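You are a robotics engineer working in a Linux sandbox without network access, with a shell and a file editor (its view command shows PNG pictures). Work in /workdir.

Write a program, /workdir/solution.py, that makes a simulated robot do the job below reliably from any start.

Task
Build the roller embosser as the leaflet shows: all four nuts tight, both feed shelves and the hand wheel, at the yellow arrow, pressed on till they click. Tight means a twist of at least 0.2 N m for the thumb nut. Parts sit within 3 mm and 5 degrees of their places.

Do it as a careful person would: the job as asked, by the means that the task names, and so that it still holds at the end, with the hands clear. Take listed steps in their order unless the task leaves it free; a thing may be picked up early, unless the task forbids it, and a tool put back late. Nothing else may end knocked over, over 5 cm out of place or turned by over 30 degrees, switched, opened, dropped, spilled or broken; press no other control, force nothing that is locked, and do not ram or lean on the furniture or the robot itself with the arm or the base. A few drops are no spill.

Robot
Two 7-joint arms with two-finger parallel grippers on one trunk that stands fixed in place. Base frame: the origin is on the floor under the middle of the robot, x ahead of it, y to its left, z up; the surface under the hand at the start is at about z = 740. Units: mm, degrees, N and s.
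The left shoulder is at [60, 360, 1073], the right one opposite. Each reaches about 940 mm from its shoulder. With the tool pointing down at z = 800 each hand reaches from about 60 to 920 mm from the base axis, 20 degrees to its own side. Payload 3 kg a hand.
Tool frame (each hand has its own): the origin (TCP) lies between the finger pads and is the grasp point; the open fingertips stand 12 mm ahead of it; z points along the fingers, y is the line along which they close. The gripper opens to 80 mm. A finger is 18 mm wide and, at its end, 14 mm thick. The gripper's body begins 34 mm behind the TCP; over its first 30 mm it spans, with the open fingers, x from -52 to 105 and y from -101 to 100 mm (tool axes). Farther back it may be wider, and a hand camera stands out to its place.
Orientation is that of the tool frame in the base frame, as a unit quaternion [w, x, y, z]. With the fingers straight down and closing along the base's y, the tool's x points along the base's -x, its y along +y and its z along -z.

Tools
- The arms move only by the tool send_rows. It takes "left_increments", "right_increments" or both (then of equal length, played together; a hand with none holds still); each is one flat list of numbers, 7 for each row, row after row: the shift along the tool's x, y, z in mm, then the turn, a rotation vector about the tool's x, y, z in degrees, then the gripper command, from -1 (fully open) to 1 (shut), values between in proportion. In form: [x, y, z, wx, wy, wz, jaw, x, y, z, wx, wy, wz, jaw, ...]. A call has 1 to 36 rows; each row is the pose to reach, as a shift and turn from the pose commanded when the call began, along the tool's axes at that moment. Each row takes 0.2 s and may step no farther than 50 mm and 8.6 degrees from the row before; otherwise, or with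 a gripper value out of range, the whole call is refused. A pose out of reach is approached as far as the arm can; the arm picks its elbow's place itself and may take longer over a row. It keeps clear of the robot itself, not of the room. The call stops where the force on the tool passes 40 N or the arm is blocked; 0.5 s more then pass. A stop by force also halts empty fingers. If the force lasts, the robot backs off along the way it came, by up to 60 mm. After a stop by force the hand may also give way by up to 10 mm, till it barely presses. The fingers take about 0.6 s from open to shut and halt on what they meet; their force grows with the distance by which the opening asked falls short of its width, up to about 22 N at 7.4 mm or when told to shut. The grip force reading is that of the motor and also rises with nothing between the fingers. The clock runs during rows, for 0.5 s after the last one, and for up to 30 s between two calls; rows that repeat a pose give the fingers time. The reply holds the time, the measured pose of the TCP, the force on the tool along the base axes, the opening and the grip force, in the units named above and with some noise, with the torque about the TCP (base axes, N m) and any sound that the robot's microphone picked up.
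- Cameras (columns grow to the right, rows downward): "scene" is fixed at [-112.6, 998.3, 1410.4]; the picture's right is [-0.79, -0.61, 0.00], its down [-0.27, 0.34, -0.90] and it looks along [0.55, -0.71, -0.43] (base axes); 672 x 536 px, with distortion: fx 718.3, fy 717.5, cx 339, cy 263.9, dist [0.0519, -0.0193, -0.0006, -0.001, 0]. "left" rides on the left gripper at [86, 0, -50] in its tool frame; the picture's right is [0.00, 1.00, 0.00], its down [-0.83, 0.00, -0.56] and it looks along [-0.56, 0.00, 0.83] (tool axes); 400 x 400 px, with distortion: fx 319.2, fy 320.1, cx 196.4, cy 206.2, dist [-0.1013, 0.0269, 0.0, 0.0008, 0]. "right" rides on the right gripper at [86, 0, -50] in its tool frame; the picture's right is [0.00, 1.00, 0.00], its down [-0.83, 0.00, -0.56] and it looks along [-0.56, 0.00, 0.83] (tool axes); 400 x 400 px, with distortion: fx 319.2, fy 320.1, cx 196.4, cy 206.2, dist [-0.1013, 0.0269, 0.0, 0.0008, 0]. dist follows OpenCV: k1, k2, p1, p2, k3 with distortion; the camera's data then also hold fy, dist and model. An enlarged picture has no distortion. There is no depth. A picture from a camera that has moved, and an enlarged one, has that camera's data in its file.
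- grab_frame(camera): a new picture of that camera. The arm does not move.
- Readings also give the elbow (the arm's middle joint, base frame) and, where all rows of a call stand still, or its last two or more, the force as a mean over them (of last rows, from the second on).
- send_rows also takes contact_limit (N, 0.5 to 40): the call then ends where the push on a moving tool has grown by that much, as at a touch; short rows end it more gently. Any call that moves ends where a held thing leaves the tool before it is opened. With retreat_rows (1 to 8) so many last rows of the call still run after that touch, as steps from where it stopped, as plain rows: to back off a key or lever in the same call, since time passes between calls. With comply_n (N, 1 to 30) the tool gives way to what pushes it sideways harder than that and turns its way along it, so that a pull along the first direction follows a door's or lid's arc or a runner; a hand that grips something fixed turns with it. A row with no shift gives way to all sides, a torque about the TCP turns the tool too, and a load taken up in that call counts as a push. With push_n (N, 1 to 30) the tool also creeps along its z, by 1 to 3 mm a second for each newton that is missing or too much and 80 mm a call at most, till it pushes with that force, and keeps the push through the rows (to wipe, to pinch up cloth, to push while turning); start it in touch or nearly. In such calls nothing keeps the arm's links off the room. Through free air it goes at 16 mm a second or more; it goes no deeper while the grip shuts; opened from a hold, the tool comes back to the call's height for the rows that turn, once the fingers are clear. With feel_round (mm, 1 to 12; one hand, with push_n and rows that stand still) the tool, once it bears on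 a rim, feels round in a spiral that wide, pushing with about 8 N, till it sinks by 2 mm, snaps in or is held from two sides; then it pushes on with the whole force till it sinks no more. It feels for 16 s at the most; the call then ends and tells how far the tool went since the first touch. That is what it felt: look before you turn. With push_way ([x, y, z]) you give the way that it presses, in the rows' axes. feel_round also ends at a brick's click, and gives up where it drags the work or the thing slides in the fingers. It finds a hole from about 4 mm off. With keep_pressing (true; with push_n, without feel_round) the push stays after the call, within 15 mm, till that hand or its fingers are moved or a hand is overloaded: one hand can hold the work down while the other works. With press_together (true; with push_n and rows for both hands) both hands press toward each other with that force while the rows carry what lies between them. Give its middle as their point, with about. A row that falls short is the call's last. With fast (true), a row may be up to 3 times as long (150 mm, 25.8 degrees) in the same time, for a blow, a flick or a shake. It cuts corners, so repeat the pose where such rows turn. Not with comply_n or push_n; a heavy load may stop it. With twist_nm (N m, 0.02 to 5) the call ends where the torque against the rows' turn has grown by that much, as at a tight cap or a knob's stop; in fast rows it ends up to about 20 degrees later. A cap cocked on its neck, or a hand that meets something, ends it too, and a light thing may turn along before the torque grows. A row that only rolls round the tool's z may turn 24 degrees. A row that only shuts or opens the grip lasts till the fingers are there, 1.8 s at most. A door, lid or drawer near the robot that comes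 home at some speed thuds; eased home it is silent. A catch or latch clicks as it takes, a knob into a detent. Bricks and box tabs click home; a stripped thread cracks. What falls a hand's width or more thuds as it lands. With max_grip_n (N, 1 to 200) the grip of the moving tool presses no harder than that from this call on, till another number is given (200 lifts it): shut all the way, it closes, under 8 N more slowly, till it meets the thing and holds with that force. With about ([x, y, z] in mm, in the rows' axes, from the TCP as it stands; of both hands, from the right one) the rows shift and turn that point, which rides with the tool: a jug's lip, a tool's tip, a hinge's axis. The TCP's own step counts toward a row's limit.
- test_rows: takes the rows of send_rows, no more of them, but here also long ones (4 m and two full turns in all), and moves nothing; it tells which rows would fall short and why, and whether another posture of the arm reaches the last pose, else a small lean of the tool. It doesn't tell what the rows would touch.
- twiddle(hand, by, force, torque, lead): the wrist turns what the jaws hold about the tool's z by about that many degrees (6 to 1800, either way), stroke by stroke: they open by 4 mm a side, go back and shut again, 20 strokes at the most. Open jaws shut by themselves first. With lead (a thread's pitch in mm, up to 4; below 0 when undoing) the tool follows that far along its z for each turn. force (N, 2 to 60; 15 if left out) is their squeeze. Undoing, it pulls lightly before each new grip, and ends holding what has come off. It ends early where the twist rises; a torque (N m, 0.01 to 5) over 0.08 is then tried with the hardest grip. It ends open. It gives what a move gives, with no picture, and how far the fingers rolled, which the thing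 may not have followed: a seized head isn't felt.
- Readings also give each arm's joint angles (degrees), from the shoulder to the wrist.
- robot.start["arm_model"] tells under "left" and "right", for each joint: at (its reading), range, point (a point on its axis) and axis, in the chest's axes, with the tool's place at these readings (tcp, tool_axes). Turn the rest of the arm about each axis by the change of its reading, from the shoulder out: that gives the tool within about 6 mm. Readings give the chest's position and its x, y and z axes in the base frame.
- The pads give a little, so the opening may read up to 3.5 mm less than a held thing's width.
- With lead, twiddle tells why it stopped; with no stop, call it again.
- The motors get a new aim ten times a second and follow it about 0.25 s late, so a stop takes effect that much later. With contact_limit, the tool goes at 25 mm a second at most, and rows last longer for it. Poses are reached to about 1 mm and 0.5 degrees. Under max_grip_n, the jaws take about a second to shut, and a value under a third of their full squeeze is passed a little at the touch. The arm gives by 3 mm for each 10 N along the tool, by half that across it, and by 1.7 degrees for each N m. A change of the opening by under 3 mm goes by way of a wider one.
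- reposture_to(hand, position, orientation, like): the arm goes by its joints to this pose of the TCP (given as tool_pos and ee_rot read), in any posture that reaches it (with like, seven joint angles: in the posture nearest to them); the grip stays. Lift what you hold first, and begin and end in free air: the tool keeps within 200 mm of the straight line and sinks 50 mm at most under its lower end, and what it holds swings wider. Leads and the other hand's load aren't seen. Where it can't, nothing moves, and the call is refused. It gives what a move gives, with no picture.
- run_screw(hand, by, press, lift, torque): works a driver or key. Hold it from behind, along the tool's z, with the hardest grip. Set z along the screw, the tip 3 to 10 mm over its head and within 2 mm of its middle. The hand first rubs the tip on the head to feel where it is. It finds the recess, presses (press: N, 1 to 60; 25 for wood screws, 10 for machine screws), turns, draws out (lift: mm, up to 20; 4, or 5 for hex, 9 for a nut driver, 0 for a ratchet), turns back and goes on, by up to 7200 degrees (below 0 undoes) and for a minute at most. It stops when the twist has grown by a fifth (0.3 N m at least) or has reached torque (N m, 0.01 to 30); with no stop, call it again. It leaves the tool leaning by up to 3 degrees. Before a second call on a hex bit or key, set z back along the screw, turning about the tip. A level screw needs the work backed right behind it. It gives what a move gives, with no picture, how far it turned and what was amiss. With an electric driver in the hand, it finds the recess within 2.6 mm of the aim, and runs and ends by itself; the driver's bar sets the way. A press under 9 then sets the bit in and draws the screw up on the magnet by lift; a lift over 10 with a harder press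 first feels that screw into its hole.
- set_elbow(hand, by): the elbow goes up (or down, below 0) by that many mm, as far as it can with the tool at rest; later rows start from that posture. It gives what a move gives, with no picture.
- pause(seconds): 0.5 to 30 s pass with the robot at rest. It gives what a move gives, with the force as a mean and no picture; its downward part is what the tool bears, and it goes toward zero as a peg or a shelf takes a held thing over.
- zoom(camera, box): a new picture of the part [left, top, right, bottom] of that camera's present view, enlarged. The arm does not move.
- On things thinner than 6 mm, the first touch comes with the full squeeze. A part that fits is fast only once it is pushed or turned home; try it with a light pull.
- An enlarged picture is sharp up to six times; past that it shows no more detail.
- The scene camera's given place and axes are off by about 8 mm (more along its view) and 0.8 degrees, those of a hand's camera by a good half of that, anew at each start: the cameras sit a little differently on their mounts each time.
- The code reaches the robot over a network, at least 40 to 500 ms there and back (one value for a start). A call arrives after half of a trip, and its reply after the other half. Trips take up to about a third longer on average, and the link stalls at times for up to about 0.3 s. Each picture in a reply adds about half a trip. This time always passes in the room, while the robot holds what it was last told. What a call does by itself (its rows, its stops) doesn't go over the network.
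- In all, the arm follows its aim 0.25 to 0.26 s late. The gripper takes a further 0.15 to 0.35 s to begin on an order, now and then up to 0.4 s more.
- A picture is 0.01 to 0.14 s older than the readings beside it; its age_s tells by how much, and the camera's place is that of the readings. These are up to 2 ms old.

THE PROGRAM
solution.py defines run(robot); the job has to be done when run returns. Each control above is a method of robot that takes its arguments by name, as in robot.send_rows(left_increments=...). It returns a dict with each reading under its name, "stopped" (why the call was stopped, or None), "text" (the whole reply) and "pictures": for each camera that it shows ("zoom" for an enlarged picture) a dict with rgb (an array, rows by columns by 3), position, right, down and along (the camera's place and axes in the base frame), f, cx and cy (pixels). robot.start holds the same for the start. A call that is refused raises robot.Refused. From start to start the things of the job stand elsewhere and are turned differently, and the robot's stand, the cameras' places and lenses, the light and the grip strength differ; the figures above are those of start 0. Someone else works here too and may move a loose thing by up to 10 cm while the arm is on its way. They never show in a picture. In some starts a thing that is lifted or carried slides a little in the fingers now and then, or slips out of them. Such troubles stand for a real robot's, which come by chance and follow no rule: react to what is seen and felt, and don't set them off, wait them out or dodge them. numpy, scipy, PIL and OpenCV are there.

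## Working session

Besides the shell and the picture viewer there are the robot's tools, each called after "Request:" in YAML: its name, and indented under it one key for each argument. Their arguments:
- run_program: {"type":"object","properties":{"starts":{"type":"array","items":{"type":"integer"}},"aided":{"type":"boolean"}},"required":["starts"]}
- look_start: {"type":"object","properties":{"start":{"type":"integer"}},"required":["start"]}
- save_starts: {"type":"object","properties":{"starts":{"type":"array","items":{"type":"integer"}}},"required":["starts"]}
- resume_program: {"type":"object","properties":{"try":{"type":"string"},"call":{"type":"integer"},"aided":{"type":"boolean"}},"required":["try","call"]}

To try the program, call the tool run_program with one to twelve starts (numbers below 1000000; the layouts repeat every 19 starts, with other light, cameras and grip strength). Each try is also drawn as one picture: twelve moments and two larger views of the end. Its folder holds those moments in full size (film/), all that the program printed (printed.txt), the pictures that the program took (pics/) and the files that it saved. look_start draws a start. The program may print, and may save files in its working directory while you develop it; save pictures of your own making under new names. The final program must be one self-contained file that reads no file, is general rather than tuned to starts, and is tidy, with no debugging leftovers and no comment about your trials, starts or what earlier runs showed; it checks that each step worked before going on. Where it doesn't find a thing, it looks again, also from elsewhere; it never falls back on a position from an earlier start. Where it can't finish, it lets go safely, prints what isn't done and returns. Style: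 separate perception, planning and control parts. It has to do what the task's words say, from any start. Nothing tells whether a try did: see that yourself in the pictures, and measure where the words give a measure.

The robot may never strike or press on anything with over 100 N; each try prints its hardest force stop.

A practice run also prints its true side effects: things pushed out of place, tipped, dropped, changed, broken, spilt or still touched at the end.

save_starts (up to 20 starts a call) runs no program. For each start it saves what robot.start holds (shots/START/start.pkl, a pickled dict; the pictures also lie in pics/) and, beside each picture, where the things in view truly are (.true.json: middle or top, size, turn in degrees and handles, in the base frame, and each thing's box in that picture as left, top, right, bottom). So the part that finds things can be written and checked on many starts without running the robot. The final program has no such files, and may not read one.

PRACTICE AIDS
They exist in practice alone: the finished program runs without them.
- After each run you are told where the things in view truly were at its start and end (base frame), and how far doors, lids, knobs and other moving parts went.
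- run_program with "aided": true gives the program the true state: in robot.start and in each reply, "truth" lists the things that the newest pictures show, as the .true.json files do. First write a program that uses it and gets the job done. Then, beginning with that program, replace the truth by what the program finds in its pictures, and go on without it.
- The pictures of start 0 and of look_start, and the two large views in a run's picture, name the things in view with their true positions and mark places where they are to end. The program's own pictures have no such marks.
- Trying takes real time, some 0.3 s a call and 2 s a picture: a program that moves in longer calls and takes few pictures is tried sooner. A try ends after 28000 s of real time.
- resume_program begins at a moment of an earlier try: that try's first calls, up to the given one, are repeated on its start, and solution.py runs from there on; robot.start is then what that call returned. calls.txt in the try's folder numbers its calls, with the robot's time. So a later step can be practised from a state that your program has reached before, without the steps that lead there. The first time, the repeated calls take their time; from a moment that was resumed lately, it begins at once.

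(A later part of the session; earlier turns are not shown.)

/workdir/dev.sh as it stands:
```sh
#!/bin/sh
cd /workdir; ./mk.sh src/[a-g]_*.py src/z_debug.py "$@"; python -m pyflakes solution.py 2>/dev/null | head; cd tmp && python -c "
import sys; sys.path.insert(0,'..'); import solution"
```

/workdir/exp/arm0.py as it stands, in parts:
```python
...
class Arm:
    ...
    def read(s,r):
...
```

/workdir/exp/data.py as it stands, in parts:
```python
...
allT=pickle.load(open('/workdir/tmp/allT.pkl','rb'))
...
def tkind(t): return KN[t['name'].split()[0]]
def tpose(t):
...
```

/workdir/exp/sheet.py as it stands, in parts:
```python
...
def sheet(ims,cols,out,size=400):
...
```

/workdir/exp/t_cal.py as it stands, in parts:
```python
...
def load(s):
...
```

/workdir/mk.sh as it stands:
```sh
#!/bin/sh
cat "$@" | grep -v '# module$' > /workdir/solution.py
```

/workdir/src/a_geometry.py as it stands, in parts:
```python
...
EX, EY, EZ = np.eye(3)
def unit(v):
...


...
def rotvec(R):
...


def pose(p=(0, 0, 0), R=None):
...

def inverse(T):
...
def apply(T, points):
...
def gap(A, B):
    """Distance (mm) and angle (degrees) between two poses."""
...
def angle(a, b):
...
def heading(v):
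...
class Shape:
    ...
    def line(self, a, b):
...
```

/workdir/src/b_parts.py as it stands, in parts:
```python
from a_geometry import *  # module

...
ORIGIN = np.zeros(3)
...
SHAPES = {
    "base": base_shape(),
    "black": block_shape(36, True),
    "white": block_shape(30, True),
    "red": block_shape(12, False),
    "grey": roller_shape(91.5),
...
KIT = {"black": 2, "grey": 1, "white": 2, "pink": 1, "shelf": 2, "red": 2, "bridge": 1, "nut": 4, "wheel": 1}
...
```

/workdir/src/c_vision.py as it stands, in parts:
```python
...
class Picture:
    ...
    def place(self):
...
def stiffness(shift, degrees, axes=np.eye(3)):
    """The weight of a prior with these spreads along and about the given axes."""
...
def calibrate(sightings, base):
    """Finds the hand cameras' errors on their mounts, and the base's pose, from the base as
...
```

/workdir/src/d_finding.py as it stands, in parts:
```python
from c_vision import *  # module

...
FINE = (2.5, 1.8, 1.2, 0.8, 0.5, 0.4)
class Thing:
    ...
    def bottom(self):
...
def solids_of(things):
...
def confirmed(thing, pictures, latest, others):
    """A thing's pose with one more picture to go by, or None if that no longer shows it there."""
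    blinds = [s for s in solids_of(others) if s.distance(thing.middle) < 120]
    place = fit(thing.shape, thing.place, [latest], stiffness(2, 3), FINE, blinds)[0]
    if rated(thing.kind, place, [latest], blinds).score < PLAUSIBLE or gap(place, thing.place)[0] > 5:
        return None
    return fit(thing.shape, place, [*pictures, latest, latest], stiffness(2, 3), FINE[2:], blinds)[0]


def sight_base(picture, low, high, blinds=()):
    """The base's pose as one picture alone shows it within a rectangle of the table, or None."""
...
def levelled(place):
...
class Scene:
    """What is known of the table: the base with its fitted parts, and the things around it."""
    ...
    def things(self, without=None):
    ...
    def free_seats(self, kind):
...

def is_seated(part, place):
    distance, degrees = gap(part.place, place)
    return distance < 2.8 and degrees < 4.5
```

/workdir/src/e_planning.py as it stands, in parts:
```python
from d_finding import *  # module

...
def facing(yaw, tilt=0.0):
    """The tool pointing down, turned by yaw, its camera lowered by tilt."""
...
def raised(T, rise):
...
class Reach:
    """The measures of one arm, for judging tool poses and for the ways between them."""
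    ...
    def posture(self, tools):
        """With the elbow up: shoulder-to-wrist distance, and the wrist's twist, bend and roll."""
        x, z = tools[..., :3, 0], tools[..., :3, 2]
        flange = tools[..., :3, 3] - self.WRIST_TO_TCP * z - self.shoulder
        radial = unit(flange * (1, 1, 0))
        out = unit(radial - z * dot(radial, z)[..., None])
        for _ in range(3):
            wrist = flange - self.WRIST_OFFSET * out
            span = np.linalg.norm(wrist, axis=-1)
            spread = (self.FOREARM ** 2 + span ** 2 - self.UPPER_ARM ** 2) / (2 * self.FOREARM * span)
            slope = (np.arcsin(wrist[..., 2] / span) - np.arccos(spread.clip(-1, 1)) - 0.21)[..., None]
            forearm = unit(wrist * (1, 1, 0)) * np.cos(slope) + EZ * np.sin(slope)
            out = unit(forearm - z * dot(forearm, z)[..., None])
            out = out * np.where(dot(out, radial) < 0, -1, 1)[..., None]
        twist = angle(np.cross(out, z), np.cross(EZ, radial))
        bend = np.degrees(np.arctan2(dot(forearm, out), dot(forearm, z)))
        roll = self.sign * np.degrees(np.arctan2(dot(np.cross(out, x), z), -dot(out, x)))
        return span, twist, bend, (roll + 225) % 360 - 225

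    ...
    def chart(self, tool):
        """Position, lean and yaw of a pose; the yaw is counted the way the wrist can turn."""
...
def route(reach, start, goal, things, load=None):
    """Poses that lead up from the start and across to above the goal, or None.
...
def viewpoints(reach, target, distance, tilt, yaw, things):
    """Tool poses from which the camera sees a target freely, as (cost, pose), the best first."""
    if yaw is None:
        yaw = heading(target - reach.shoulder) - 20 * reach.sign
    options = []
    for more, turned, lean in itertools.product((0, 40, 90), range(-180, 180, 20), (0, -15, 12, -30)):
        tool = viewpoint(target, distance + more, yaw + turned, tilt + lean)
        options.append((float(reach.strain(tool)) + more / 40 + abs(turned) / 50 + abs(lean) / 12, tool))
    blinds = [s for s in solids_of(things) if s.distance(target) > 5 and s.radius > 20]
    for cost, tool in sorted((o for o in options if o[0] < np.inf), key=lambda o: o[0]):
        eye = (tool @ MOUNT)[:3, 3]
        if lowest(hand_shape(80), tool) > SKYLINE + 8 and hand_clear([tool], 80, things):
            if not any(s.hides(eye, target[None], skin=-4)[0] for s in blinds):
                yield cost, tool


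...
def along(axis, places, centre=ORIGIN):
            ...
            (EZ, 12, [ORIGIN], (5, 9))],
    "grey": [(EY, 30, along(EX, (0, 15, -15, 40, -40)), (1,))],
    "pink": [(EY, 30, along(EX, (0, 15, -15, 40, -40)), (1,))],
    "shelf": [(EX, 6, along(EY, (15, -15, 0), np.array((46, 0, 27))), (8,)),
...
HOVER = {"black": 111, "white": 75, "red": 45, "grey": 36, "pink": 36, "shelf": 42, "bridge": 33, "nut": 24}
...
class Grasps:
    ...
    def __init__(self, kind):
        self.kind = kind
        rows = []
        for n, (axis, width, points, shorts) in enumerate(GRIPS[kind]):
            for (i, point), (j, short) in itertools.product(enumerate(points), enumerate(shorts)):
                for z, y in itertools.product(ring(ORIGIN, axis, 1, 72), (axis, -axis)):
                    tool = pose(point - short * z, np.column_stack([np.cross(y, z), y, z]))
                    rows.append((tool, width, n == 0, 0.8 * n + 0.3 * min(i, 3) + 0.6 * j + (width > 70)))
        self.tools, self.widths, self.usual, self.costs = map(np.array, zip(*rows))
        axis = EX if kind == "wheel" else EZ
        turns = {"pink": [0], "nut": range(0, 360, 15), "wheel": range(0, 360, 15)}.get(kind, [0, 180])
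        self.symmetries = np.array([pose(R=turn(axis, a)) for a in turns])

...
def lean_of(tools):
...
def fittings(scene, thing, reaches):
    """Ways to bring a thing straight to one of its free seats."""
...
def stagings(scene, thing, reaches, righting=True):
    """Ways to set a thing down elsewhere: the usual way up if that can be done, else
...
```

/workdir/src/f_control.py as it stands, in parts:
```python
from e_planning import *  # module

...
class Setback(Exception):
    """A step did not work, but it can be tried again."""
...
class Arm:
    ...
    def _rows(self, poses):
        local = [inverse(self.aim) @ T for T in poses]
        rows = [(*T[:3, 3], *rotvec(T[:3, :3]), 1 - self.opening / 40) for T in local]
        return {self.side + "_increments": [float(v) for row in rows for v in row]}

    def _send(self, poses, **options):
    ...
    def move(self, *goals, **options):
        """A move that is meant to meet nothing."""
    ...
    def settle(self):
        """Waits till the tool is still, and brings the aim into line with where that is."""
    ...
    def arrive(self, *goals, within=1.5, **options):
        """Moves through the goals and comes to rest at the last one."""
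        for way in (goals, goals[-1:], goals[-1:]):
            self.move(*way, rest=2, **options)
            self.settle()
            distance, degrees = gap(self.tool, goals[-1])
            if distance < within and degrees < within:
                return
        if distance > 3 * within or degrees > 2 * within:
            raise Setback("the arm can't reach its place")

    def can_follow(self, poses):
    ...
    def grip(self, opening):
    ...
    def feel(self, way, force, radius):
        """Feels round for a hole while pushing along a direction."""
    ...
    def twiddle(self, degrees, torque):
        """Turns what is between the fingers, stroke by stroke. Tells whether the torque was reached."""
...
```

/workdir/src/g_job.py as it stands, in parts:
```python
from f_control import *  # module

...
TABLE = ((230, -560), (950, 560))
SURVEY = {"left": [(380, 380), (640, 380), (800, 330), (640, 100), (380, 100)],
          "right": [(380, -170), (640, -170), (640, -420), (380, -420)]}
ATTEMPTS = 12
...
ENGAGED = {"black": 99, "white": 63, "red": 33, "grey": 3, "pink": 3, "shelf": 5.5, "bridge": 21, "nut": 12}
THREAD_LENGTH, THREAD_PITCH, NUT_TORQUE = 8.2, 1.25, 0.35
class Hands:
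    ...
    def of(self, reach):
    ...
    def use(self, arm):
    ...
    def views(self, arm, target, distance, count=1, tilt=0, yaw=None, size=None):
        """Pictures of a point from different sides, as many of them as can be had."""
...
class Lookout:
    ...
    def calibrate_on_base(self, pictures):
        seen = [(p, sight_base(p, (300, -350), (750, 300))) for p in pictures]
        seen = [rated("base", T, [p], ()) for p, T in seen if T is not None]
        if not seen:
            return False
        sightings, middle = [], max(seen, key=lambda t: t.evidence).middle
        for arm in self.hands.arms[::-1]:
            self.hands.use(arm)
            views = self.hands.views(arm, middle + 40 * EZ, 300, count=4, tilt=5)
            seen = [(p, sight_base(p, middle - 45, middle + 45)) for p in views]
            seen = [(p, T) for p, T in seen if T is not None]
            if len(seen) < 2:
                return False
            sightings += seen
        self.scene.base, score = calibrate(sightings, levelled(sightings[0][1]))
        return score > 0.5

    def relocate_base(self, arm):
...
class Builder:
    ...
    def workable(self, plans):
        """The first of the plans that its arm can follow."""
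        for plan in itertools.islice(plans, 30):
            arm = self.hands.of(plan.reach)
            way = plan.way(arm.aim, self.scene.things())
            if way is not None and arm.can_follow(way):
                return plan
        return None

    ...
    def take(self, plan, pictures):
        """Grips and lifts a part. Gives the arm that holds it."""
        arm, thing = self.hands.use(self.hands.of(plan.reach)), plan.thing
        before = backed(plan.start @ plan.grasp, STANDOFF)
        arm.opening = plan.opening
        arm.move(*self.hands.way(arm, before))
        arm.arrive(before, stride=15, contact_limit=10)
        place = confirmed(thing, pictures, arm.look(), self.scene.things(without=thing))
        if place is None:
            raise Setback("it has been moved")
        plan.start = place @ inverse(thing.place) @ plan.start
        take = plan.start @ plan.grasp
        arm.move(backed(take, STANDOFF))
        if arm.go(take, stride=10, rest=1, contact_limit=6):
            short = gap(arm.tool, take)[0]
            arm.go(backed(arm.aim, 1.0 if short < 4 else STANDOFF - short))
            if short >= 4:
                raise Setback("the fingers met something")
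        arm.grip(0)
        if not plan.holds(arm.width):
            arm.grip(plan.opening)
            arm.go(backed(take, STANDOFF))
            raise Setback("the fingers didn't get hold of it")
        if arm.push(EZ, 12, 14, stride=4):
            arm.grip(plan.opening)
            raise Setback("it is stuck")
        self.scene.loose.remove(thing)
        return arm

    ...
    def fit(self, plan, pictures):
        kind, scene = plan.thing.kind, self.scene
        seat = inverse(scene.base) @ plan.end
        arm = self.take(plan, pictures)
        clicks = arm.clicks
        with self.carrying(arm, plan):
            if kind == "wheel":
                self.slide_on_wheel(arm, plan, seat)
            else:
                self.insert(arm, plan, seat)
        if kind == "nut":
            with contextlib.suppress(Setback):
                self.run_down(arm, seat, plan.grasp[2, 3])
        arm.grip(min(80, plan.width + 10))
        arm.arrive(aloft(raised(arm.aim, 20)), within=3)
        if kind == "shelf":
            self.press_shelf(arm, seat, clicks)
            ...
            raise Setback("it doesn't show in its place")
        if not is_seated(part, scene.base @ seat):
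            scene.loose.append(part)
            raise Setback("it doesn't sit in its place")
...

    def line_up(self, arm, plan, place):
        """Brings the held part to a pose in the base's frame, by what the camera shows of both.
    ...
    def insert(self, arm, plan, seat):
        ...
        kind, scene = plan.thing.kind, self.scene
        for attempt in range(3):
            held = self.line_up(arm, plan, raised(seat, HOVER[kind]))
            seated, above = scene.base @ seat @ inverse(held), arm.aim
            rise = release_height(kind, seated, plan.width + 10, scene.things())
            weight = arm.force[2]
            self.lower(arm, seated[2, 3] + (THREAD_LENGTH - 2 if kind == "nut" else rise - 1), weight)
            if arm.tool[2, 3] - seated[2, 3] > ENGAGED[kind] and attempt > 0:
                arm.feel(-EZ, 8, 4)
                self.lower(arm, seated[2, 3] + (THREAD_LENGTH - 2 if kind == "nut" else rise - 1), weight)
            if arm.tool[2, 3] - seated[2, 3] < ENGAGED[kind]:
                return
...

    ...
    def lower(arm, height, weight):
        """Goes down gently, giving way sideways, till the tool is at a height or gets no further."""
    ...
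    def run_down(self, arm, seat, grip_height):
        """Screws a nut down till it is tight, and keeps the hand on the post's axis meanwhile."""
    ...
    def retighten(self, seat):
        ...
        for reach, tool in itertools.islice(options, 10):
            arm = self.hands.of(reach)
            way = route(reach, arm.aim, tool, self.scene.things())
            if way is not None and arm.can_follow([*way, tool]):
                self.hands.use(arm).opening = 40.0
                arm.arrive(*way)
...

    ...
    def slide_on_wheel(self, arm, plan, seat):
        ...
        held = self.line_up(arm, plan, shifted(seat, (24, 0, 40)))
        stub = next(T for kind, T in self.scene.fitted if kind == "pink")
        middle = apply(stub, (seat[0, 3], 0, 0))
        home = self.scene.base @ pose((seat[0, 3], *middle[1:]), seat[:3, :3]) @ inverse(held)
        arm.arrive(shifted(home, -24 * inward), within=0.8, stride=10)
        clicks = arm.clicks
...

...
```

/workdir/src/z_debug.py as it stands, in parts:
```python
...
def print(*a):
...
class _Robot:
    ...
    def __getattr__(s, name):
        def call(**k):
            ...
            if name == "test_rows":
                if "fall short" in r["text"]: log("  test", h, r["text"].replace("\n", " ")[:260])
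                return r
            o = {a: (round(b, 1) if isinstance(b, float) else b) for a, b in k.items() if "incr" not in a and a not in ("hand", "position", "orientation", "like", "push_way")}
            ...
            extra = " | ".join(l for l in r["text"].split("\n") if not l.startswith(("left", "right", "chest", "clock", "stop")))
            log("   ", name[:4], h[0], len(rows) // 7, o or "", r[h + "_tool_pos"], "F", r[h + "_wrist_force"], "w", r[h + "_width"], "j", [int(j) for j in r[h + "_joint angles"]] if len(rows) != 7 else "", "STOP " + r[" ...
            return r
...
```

View /workdir/tmp/s.png

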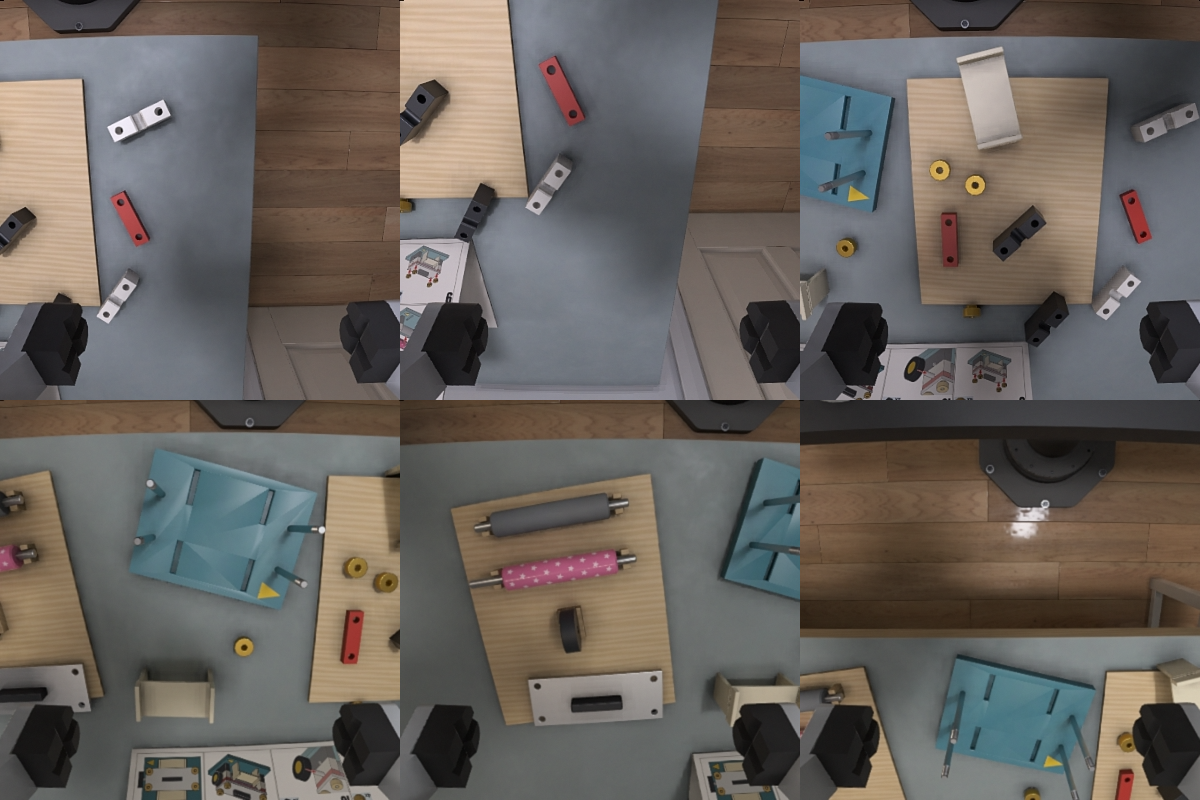

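```bash
cd /workdir; awk -F'[][]' '$2>=198 && $2<=212' runs/017_start1/log.txt | cut -c1-220; awk -F'[][]' '$2>=251 && $2<=357' runs/017_start6/log.txt | grep -v '^\[[0-9]*\]     ' | cut -c1-220; grep -h -A3 "feel_round" runs/017_start6/log.txt | grep -o "STOP.*" | cut -c1-300
```

```text
[198]     send l 1  [531.6, 91.2, 890.5] F [0.2, -0.3, -0.4] w 30.0 j   
[198] BASE [21] True 0.77 [-0.2, -0.1, 0.0][0.0, -0.0, -0.1] [535.6, 11.4, 739.9] y-88.7 t0.0 TRUE[536.0, 10.0, 800.0] y-89.0 t0
[198] SEAT black [21] 0.66 [0.2, 0.9, -1.6][0.3, 0.0, -0.4] [534.8, 91.2, 774.2] y-89.1 t0.3 TRUE[534.0, 90.0, 776.0] y-89.0 t0
[200]     send l 1  [531.6, 91.2, 890.5] F [-0.4, 0.2, -0.2] w 30.0 j   
[205]     send l 14  [402.1, 599.2, 1079.5] F [-0.7, 0.2, -0.3] w 30.0 j [-14, -24, -18, 141, -8, 62, -27]  
[206]     repo l 0  [400.0, 599.8, 1080.3] F [-0.5, -0.2, -0.2] w 30.0 j [-26, -23, -8, 141, -3, 61, -32]  
[207]     send l 1  [400.0, 599.8, 1080.3] F [0.4, -0.8, -0.3] w 30.0 j   
[207] AGAIN black 0s [] None TRUE[681.0, -51.0, 758.0] y177.0 t0
[251] CONF 25 None TRUE[761.0, 383.0, 758.0] y-127.0 t0
[251] PRINT black foot block: it has been moved
[268] FIND 2s {'black': 1} [26] black 0.66 [763, 384, 756] t3
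[268] AGAIN black 2s [26] 0.66 [763.0, 384.4, 756.3] y49.6 t2.6 d[54.8, -3.4, 0.5][1.0, -2.7, -3.1] TRUE[761.0, 383.0, 758.0] y-127.0 t0
[268]   test left left hand would fall short: row 7, 8, 9 (row 7: the arm would meet the other arm; short by 107.0 mm and 7.0 degrees; no clear posture reaches the last pose from here; it does with the tool turned by [4.
[268]   test left left hand would fall short: row 7, 8, 9 (row 7: the arm would meet the other arm; short by 101.0 mm and 6.0 degrees; another posture of the arm reaches the last pose)
[268]   test left left hand would fall short: row 7, 8, 9 (row 7: the arm would meet the other arm; short by 107.0 mm and 7.0 degrees; no clear posture reaches the last pose from here; it does with the tool turned by [4.
[268]   test left left hand would fall short: row 7, 8, 9 (row 7: the arm would meet the other arm; short by 107.0 mm and 7.0 degrees; no clear posture reaches the last pose from here; it does with the tool turned by [13
[268]   test left left hand would fall short: row 7, 8, 9 (row 7: the arm would meet the other arm; short by 109.0 mm and 7.0 degrees; no clear posture reaches the last pose from here; it does with the tool turned by [4.
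[268]   test left left hand would fall short: row 7, 8, 9 (row 7: the arm would meet the other arm; short by 106.0 mm and 7.0 degrees; no clear posture reaches the last pose from here; it does with the tool turned by [4.
[268]   test left left hand would fall short: row 7, 8, 9 (row 7: the arm would meet the other arm; short by 95.0 mm and 6.0 degrees; another posture of the arm reaches the last pose)
[268]   test left left hand would fall short: row 7, 8, 9 (row 7: the arm would meet the other arm; short by 121.0 mm and 7.0 degrees; no clear posture reaches the last pose from here; it does with the tool turned by [4.
[268]   test left left hand would fall short: row 7, 8, 9 (row 7: the arm would meet the other arm; short by 109.0 mm and 7.0 degrees; no clear posture reaches the last pose from here; it does with the tool turned by [13
[268]   test left left hand would fall short: row 7, 8, 9 (row 7: the arm would meet the other arm; short by 119.0 mm and 7.0 degrees; no clear posture reaches the last pose from here; it does with the tool turned by [4.
[268]   test left left hand would fall short: row 7, 8, 9 (row 7: the arm would meet the other arm; short by 106.0 mm and 7.0 degrees; no clear posture reaches the last pose from here; it does with the tool turned by [4.
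[268]   test left left hand would fall short: row 7, 8, 9 (row 7: the arm would meet the other arm; short by 95.0 mm and 6.0 degrees; another posture of the arm reaches the last pose)
[268]   test left left hand would fall short: row 7, 8, 9 (row 7: the arm would meet the other arm; short by 121.0 mm and 7.0 degrees; no clear posture reaches the last pose from here; it does with the tool turned by [4.
[268]   test left left hand would fall short: row 7, 8, 9 (row 7: the arm would meet the other arm; short by 91.0 mm and 6.0 degrees; another posture of the arm reaches the last pose)
[268]   test left left hand would fall short: row 7, 8, 9 (row 7: the arm would meet the other arm; short by 98.0 mm and 6.0 degrees; no clear posture reaches the last pose from here; it does with the tool turned by [13.
[268]   test left left hand would fall short: row 7, 8, 9 (row 7: the arm would meet the other arm; short by 118.0 mm and 7.0 degrees; another posture of the arm reaches the last pose)
[268]   test left left hand would fall short: row 7, 8, 9 (row 7: the arm would meet the other arm; short by 118.0 mm and 7.0 degrees; another posture of the arm reaches the last pose)
[268]   test left left hand would fall short: row 7, 8, 9 (row 7: the arm would meet the other arm; short by 121.0 mm and 7.0 degrees; no clear posture reaches the last pose from here; it does with the tool turned by [-8
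[268]   test left left hand would fall short: row 7, 8, 9 (row 7: the arm would meet the other arm; short by 89.0 mm and 5.0 degrees; another posture of the arm reaches the last pose)
[268]   test left left hand would fall short: row 7, 8, 9 (row 7: the arm would meet the other arm; short by 98.0 mm and 6.0 degrees; no clear posture reaches the last pose from here; it does with the tool turned by [13.
[268]   test left left hand would fall short: row 7, 8, 9 (row 7: the arm would meet the other arm; short by 83.0 mm and 5.0 degrees; another posture of the arm reaches the last pose)
[268]   test left left hand would fall short: row 8, 9, 10, 11, 12 (row 8: the arm would meet the other arm; short by 48.0 mm and 18.0 degrees; another posture of the arm reaches the last pose)
[268]   test left left hand would fall short: row 8, 9, 10, 11, 12 (row 8: the arm would meet the other arm; short by 47.0 mm and 18.0 degrees; another posture of the arm reaches the last pose)
[268]   test left left hand would fall short: row 9, 10, 11, 12, 13 (row 9: the arm would meet the other arm; short by 105.0 mm and 39.0 degrees; another posture of the arm reaches the last pose)
[268]   test left left hand would fall short: row 7, 8, 9 (row 7: the arm would meet the other arm; short by 116.0 mm and 7.0 degrees; another posture of the arm reaches the last pose)
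[268]   test left left hand would fall short: row 7, 8, 9 (row 7: the arm would meet the other arm; short by 118.0 mm and 7.0 degrees; another posture of the arm reaches the last pose)
[268]   test left left hand would fall short: row 7, 8, 9 (row 7: the arm would meet the other arm; short by 80.0 mm and 5.0 degrees; no clear posture reaches the last pose from here; it does with the tool turned by [13.
[268]   test left left hand would fall short: row 9, 10, 11, 12, 13 (row 9: the arm would meet the other arm; short by 102.0 mm and 38.0 degrees; another posture of the arm reaches the last pose)
[268]   test left left hand would fall short: row 7, 8, 9 (row 7: the arm would meet the other arm; short by 74.0 mm and 5.0 degrees; no clear posture reaches the last pose from here; it does with the tool turned by [15.
[268]   test left left hand would fall short: row 7, 8, 9 (row 7: the arm would meet the other arm; short by 115.0 mm and 7.0 degrees; no clear posture reaches the last pose from here; it does with the tool turned by [7.
[268] PLAN 49s None
[268]   test left left hand would fall short: row 7, 8 (row 7: the arm would meet the other arm; short by 62.0 mm and 5.0 degrees; no clear posture reaches the last pose from here)
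[268]   test left left hand would fall short: row 7, 8 (row 7: the arm would meet the other arm; short by 62.0 mm and 5.0 degrees; no clear posture reaches the last pose from here)
[268]   test left left hand would fall short: row 8, 9 (row 8: the arm would meet the other arm; short by 49.0 mm and 10.0 degrees; no clear posture reaches the last pose from here)
[268]   test left left hand would fall short: row 8, 9 (row 8: the arm would meet the other arm; short by 49.0 mm and 10.0 degrees; no clear posture reaches the last pose from here)
[268]   test left left hand would fall short: row 7, 8 (row 7: the arm would meet the other arm; short by 62.0 mm and 3.0 degrees; no clear posture reaches the last pose from here)
[268]   test left left hand would fall short: row 7, 8 (row 7: the arm would meet the other arm; short by 62.0 mm and 3.0 degrees; no clear posture reaches the last pose from here)
[268]   test left left hand would fall short: row 7, 8 (row 7: the arm would meet the other arm; short by 37.0 mm and 6.0 degrees; no clear posture reaches the last pose from here)
[268]   test left left hand would fall short: row 7, 8 (row 7: the arm would meet the other arm; short by 37.0 mm and 6.0 degrees; no clear posture reaches the last pose from here)
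[268]   test left left hand would fall short: row 7, 8 (row 7: the arm would meet the other arm; short by 51.0 mm and 2.0 degrees; no clear posture reaches the last pose from here)
[268]   test left left hand would fall short: row 7, 8 (row 7: the arm would meet the other arm; short by 51.0 mm and 2.0 degrees; no clear posture reaches the last pose from here)
[268]   test left left hand would fall short: row 7, 8 (row 7: the arm would meet the other arm; short by 64.0 mm and 5.0 degrees; no clear posture reaches the last pose from here)
[268]   test left left hand would fall short: row 7, 8 (row 7: the arm would meet the other arm; short by 64.0 mm and 5.0 degrees; no clear posture reaches the last pose from here)
[268] PLAN 17s None
[310] AGAIN white 0s [27, 28] 0.72 [604.7, 314.8, 763.7] y72.2 t0.4 d[0.2, 0.7, 1.5][-0.7, 0.2, 0.2] TRUE[605.0, 314.0, 763.0] y-108.0 t0
[310] PLAN 5s white arm1 w20/38 lean 0>0 to [585.0, 210.0, 763.0] y30.0 t0.0 grasp[0.0, 0.0, 7.0]
[310] PRINT black foot block: moving a white bearing block out of its way
[325] CONF 29 [0.1, -0.2, -0.2][0.9, -0.1, -0.0] TRUE[605.0, 314.0, 763.0] y-108.0 t0
[356] AGAIN black 0s [30] 0.71 [762.3, 384.0, 756.4] y53.2 t0.6 d[-0.7, -0.4, 0.1][-0.3, 2.2, 3.6] TRUE[761.0, 383.0, 758.0] y-127.0 t0
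[356] PLAN 1s black arm1 w20/38 lean 1>0 to [425.0, -77.7, 775.6] y14.7 t0.0 grasp[0.0, 0.0, 10.0]
STOP stopped in row 32 (right hand): it sank and bears again, or is held from two sides; the commanded pose is now the measured one the right tool went since the first touch: [1.8, 0.5, -15.0]
STOP stopped in row 33 (right hand): it sank and bears again, or is held from two sides; the commanded pose is now the measured one the right tool went since the first touch: [-13.9, -3.8, -2.7] | heard: snap
```

```bash
cd /workdir; cat > exp/ed.py <<'E'
def sub(f,a,b):
    f='/workdir/src/'+{'a':'a_geometry','b':'b_parts','c':'c_vision','d':'d_finding','e':'e_planning','f':'f_control','g':'g_job','z':'z_debug'}[f]+'.py'
    s=open(f).read(); assert s.count(a)==1,(f,s.count(a),a); open(f,'w').write(s.replace(a,b))
E
cd exp; python - <<'E'
from ed import sub
sub('e','''    blinds = [s for s in solids_of(things) if s.distance(target) > 5 and s.radius > 20]
''','''    blinds = [s for s in solids_of(t for t in things if np.linalg.norm(t.middle - target) > 15)
              if s.distance(target) > 5 and s.radius > 20]
''')
sub('e','''    "grey": [(EY, 30, along(EX, (0, 15, -15, 40, -40)), (1,))],
    "pink": [(EY, 30, along(EX, (0, 15, -15, 40, -40)), (1,))],''','''    "grey": [(EY, 30, along(EX, (0, 15, -15, 40, -40)), (1, 5))],
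    "pink": [(EY, 30, along(EX, (0, 15, -15, 40, -40)), (1, 5))],''')
sub('e','''                    rows.append((tool, width, n == 0, 0.8 * n + 0.3 * min(i, 3) + 0.6 * j + (width > 70)))
''','''                    end_in_view = kind not in ("grey", "pink") or point @ tool[:3, 0] > -1
                    cost = 0.8 * n + 0.4 * min(i, 3) + 0.6 * j + (width > 70)
                    rows.append((tool, width, n == 0 and end_in_view, cost))
''')
sub('f','''        local = [inverse(self.aim) @ T for T in poses]
        rows = [(*T[:3, 3], *rotvec(T[:3, :3]), 1 - self.opening / 40) for T in local]
        return {self.side + "_increments": [float(v) for row in rows for v in row]}
''','''        numbers, last = [], ORIGIN
        for T in inverse(self.aim) @ np.array(poses):
            short = rotvec(T[:3, :3])
            last = min(short, short - 360 * unit(short), key=lambda v: np.linalg.norm(v - last))
            numbers += [*T[:3, 3], *last, 1 - self.opening / 40]
        return {self.side + "_increments": [float(v) for v in numbers]}
''')
sub('d','''    return fit(thing.shape, place, [*pictures, latest, latest], stiffness(2, 3), FINE[2:], blinds)[0]''','''    return fit(thing.shape, thing.place, [*pictures, latest, latest], stiffness(2, 3), FINE, blinds)[0]''')
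sub('d','''def is_seated(part, place):
    distance, degrees = gap(part.place, place)
    return distance < 2.8 and degrees < 4.5
''','''def is_seated(part, place, slack=0.0):
    x, y, z = apply(inverse(place), part.middle)
    return np.hypot(x, y) < 3.2 + slack and -4 - slack < z < 2.3 + slack and gap(part.place, place)[1] < 4.5 + slack
''')
sub('g','''SURVEY = {"left": [(380, 380), (640, 380), (800, 330), (640, 100), (380, 100)],
          "right": [(380, -170), (640, -170), (640, -420), (380, -420)]}''','''SURVEY = {"left": [(400, 380), (640, 400), (800, 270), (720, 60), (420, 110)],
          "right": [(400, -430), (420, -170), (640, -170), (800, -200), (680, -440)]}''')
sub('g','''        sightings, middle = [], max(seen, key=lambda t: t.evidence).middle
''','''        sightings, pictures, middle = [], [], max(seen, key=lambda t: t.evidence).middle
''')
sub('g','''            views = self.hands.views(arm, middle + 40 * EZ, 300, count=4, tilt=5)
            seen = [(p, sight_base(p, middle - 45, middle + 45)) for p in views]
            seen = [(p, T) for p, T in seen if T is not None]
            if len(seen) < 2:
                return False
            sightings += seen
        self.scene.base, score = calibrate(sightings, levelled(sightings[0][1]))
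        return score > 0.5
''','''            far = self.hands.views(arm, middle + 40 * EZ, 300, count=4, tilt=5)
            seen = [(p, T) for p, T in ((p, sight_base(p, middle - 45, middle + 45)) for p in far) if T is not None]
            if len(seen) < 2:
                return False
            sightings += seen
            pictures += far + self.hands.views(arm, middle + 70 * EZ, 170, count=3)
        base = calibrate(sightings, levelled(sightings[0][1]))[0]
        fits = [(p, *fit(SHAPES["base"], base, [p], stiffness(2, 0.5))) for p in pictures]
        sightings = [(p, T) for p, T, score in fits if score > 0.5]
        if len({p.camera for p, _ in sightings}) < 2:
            return False
        self.scene.base, score = calibrate(sightings, levelled(base))
        return score > 0.5
''')
sub('g','''            arm = self.hands.of(plan.reach)
            way = plan.way(''','''            arm = self.hands.use(self.hands.of(plan.reach))
            way = plan.way(''')
sub('g','''        arm, thing = self.hands.use(self.hands.of(plan.reach)), plan.thing''','''        arm, thing = self.hands.of(plan.reach), plan.thing''')
sub('g','''            arm = self.hands.of(reach)
            way = route(reach, arm.aim, tool, self.scene.things())
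            if way is not None and arm.can_follow([*way, tool]):
                self.hands.use(arm).opening = 40.0''','''            arm = self.hands.use(self.hands.of(reach))
            way = route(reach, arm.aim, tool, self.scene.things())
            if way is not None and arm.can_follow([*way, tool]):
                arm.opening = 40.0''')
sub('g','''        if not is_seated(part, scene.base @ seat):
            scene.loose.append(part)''','''        if not is_seated(part, scene.base @ seat, slack=3.0 * (arm.clicks > clicks)):
            scene.loose.append(part)''')
sub('g','''        for attempt in range(3):
            held = self.line_up(arm, plan, raised(seat, HOVER[kind]))''','''        for _ in range(3):
            held = self.line_up(arm, plan, raised(seat, HOVER[kind]))''')
sub('g','''            weight = arm.force[2]
            self.lower(arm, seated[2, 3] + (THREAD_LENGTH - 2 if kind == "nut" else rise - 1), weight)
            if arm.tool[2, 3] - seated[2, 3] > ENGAGED[kind] and attempt > 0:
                arm.feel(-EZ, 8, 4)
                self.lower(arm, seated[2, 3] + (THREAD_LENGTH - 2 if kind == "nut" else rise - 1), weight)
''','''            height, weight = seated[2, 3] + (THREAD_LENGTH - 2 if kind == "nut" else rise - 1), arm.force[2]
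            self.lower(arm, height, weight)
            if arm.tool[2, 3] - seated[2, 3] > ENGAGED[kind]:
                arm.feel(-EZ, 8, 4)
                self.lower(arm, height, weight)
''')
sub('g','''        stub = next(T for kind, T in self.scene.fitted if kind == "pink")
        middle = apply(stub, (seat[0, 3], 0, 0))
        home = self.scene.base @ pose((seat[0, 3], *middle[1:]), seat[:3, :3]) @ inverse(held)
''','''        home = self.scene.base @ seat @ inverse(held)
''')
sub('f','''        for way in (goals, goals[-1:], goals[-1:]):
            self.move(*way, rest=2, **options)
            self.settle()
            distance, degrees = gap(self.tool, goals[-1])
            if distance < within and degrees < within:
                return
        if distance > 3 * within or degrees > 2 * within:
''','''        for way in (goals, goals[-1:], goals[-1:]):
            self.move(*way, rest=2, **options)
            self.settle()
            distance, degrees = gap(self.tool, goals[-1])
            if distance < within and degrees < within:
                return
            self.aim = self.tool
        if distance > within + 3 or degrees > within + 2:
''')
sub('z','''r["text"].replace("\\n", " ")[:260])''','''r["text"].replace("\\n", " ")[22:140])''')
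sub('z','''extra[:260])''','''extra[-120:])''')
sub('z','''r["stopped"][:130].replace("the commanded pose now lies", "")''','''re.sub(r"stopped in | \\(\\w+ hand\\)|; the commanded pose.*|the force on the tool | by as much as was asked", "", r["stopped"])[:130]''')
E
cat > t_plan2.py <<'E'
from rec import *
import time
RE=[Reach(1),Reach(-1)]
from data import allT,tpose,tkind
for s in (0,2,6,14):
    sc=Scene(); sc.base=tpose([t for t in allT[s] if tkind(t)=='base'][0]); sc.furniture,sc.loose=pickle.load(open(f'/workdir/tmp/scene{s}.pkl','rb'))
    sc.cradles=[t for t in sc.loose if t.kind in('grey','pink','wheel')]
    for k in KIT:
        for th in [t for t in sc.loose if t.kind==k]:
            if k=='nut':
                t=time.time(); p=next(fittings(sc,th,RE),None); how='fit'
                if p is None: p=next(stagings(sc,th,RE),None); how='stage'
                if p is None: print(s,'  ',k,'NONE',th.middle.round(),round(time.time()-t,1))
                elif how=='stage' or lean_of(p.start@p.grasp)>12 or time.time()-t>2: print(s,'  ',k,how,p.reach.sign,th.middle.round(),'tilt',int(angle(th.place[:3,2],EZ)),'w',p.width,p.opening,'lean',int(lean_of(p.start@p.grasp)),int(lean_of(p.end@p.grasp)),p.end[:3,3].round(),int(angle(p.end[:3,2],EZ)),round(time.time()-t,1))
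            sc.loose.remove(th); sc.fitted.append((k,sc.free_seats(k)[0]))
E
python t_plan2.py
```

```text
0    nut NONE [620.  77. 751.] 23.5
0    nut NONE [750. 117. 744.] 5.7
2    nut fit -1 [443. 176. 754.] tilt 4 w 25.5 43.5 lean 4 0 [516.  80. 852.] 0 3.1
2    nut stage 1 [612. 227. 752.] tilt 15 w 25.5 43.5 lean 5 9 [540. 285. 756.] 0 11.5
2    nut NONE [650. 159. 749.] 16.4
6    nut fit -1 [543. 126. 754.] tilt 3 w 25.5 43.5 lean 3 0 [587. -62. 852.] 0 2.2
6    nut NONE [693.  66. 752.] 23.7
14    nut stage -1 [661. -26. 747.] tilt 2 w 25.5 43.5 lean 3 4 [525. 165. 756.] 0 14.2
```

```bash
cd /workdir/exp; python - <<'E'
from ed import sub
sub('f','''                return
            self.aim = self.tool
        if distance''','''                return
        if distance''')
sub('g','arm.arrive(goal, within=0.8)','arm.arrive(goal)')
sub('g','within=0.8, stride=10)','stride=10)')
sub('g',', within=1.0)',')')
E
cat > topview.py <<'E'
from rec import *
def topview(sc,th,extra=(),size=520,span=420):
    im=np.full((size,size,3),255,np.uint8); c=th.middle; k=size/span
    def px(P): return (np.c_[-(P[:,1]-c[1]),-(P[:,0]-c[0])]*k+size/2).astype(np.int32)
    for t in sorted(sc.things(),key=lambda t:t.middle[2]):
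        for s in t.solids:
            h=s.corners[:,2].max()-740; col={'board':(230,210,170),'leaflet':(200,200,255)}.get(t.kind,(int(200-h*1.5),)*3)
            cv2.fillConvexPoly(im,cv2.convexHull(px(s.corners)),(255,160,0) if t is th else col)
    for s in extra: cv2.polylines(im,[cv2.convexHull(px(s.corners))],True,(255,0,0),1)
    a=px(np.array([c,c+40*th.place[:3,2]])); cv2.line(im,tuple(map(int,a[0])),tuple(map(int,a[1])),(0,0,255),2)
    cv2.putText(im,f'{th.kind} {th.middle.round()} t{angle(th.place[:3,2],EZ):.0f}',(3,14),0,.5,(0,0,0),1); return im
E
cat > q.py <<'E'
from topview import *
from data import allT,tpose,tkind
ims=[]
for s,ps in ((0,[(620,77),(750,117)]),(2,[(650,159),(612,227)]),(6,[(693,66)]),(14,[(661,-26)])):
    sc=Scene(); sc.base=tpose([t for t in allT[s] if tkind(t)=='base'][0]); sc.furniture,sc.loose=pickle.load(open(f'/workdir/tmp/scene{s}.pkl','rb'))
    for th in list(sc.loose):
        if th.kind not in('nut','wheel'): sc.loose.remove(th); sc.fitted.append((th.kind,sc.free_seats(th.kind)[0]))
    for p in ps:
        th=min(sc.loose,key=lambda t:np.linalg.norm(t.middle[:2]-p)); ims.append(topview(sc,th,size=400)); print(s,th.middle.round(1),th.bottom().round(1),[(t.kind,t.middle[2].round(1)) for t in sc.furniture])
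sheet(ims,3,'/workdir/tmp/s.png',400)
E
python q.py
```

```text
0 [620.3  76.9 750.7] 737.4 [('board', np.float64(743.5)), ('board', np.float64(743.5)), ('leaflet', np.float64(740.5))]
0 [750.4 116.5 743.8] 734.7 [('board', np.float64(743.5)), ('board', np.float64(743.5)), ('leaflet', np.float64(740.5))]
2 [649.9 159.3 748.6] 739.6 [('board', np.float64(743.3)), ('board', np.float64(743.5)), ('leaflet', np.float64(740.4))]
2 [612.1 227.3 751.9] 742.0 [('board', np.float64(743.3)), ('board', np.float64(743.5)), ('leaflet', np.float64(740.4))]
6 [693.4  66.3 751.6] 738.6 [('board', np.float64(743.4)), ('board', np.float64(743.2)), ('leaflet', np.float64(739.7))]
14 [661.1 -25.7 747. ] 738.7 [('board', np.float64(743.8)), ('board', np.float64(743.3)), ('leaflet', np.float64(740.0))]
```

View /workdir/tmp/s.png

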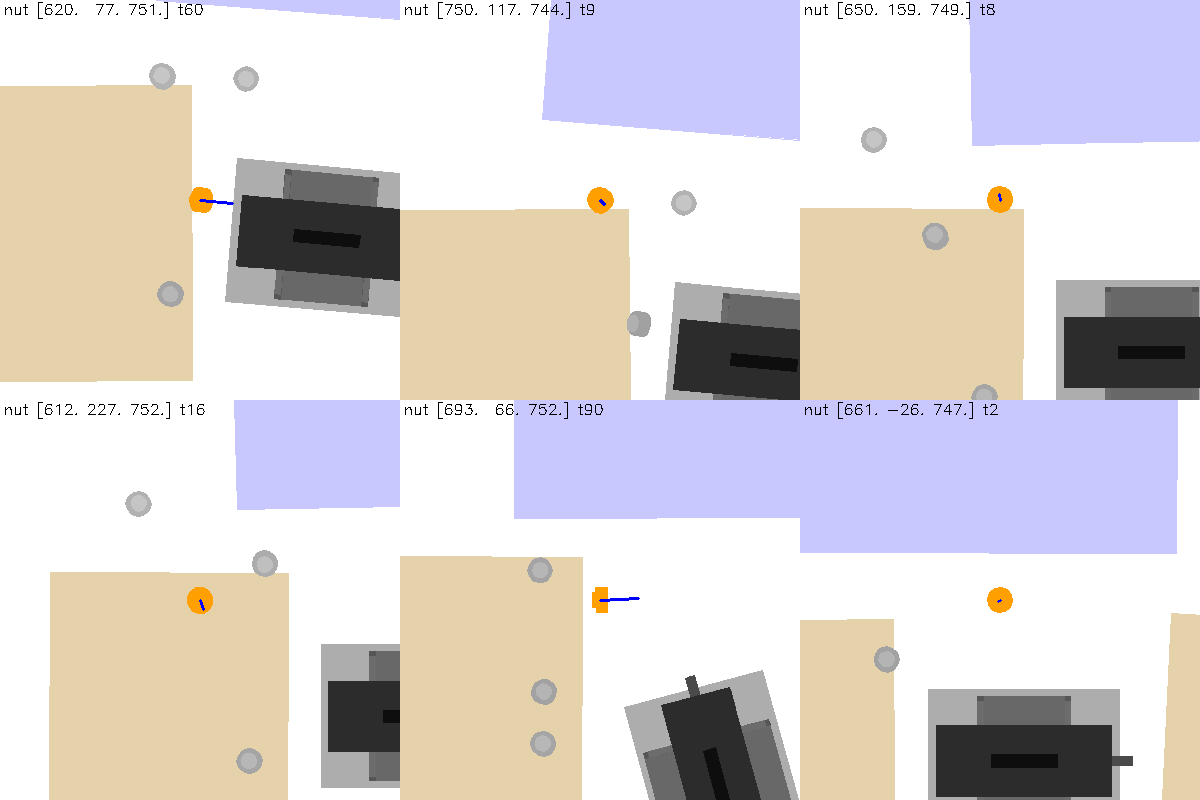

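```bash
cd /workdir/exp; python - <<'E'
from ed import sub
sub('e','''[(EY, 25.5, [2 * EZ], (5, 8)), (EZ, 16, [ORIGIN], (3,)),''','''[(EY, 25.5, [2 * EZ], (5, 8, 12)), (EZ, 16, [ORIGIN], (4, 11)),''')
sub('e','[ORIGIN], (3, 6)) for askew','[ORIGIN], (6, 12)) for askew')
sub('e','"nut": (1, 0)','"nut": (26, 0)')
sub('g','self.run_down(arm, seat, plan.grasp[2, 3])','self.run_down(arm, seat)')
sub('g','''    def run_down(self, arm, seat, grip_height):
        """Screws a nut down till it is tight, and keeps the hand on the post's axis meanwhile."""
        middle = apply(self.scene.base, seat[:3, 3]) + grip_height * EZ
        for turns in range(1, 13):
            if arm.twiddle(360, NUT_TORQUE):
                return
            rise = max(0.0, THREAD_LENGTH - THREAD_PITCH * turns)
            arm.arrive(pose(middle + rise * EZ, facing(heading(-arm.tool[:3, 0]))))
        raise Setback("it doesn't get tight")
''','''    def run_down(self, arm, seat):
        """Screws a nut down till it is tight, and keeps the hand on the post's axis meanwhile."""
        middle = apply(self.scene.base, seat[:3, 3]) + NUT_GRIP * EZ
        for turns in range(12):
            if turns or lean_of(arm.tool) > 2:
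                if arm.opening == 0:
                    arm.grip(40)
                rise = max(0.0, THREAD_LENGTH - THREAD_PITCH * turns)
                arm.arrive(pose(middle + rise * EZ, facing(arm.reach.chart(arm.tool)[6])))
            if arm.twiddle(360, NUT_TORQUE):
                return
        raise Setback("it doesn't get tight")
''')
sub('e','pose(place[:3, 3] + 7 * EZ,','pose(place[:3, 3] + NUT_GRIP * EZ,')
sub('e','POKE_GAP = 8.0\n','POKE_GAP = 8.0\nNUT_GRIP = 7.0\n')
E
python t_plan2.py; cd ..; ./dev.sh
```

```text
0    nut stage 1 [620.  77. 751.] tilt 60 w 25.5 43.5 lean 14 14 [630. 180. 761.] 89 30.2
0    nut fit 1 [750. 117. 744.] tilt 9 w 25.5 43.5 lean 6 10 [561.  26. 852.] 0 3.2
2    nut fit 1 [612. 227. 752.] tilt 15 w 25.5 43.5 lean 10 4 [516.  80. 852.] 0 2.3
2    nut fit 1 [650. 159. 749.] tilt 7 w 25.5 43.5 lean 7 0 [464.  80. 852.] 0 2.9
6    nut stage 1 [693.  66. 752.] tilt 90 w 25.5 43.5 lean 0 0 [630. 180. 761.] 89 18.4
14    nut fit -1 [661. -26. 747.] tilt 2 w 25.5 43.5 lean 3 4 [518.  29. 852.] 0 4.6
```

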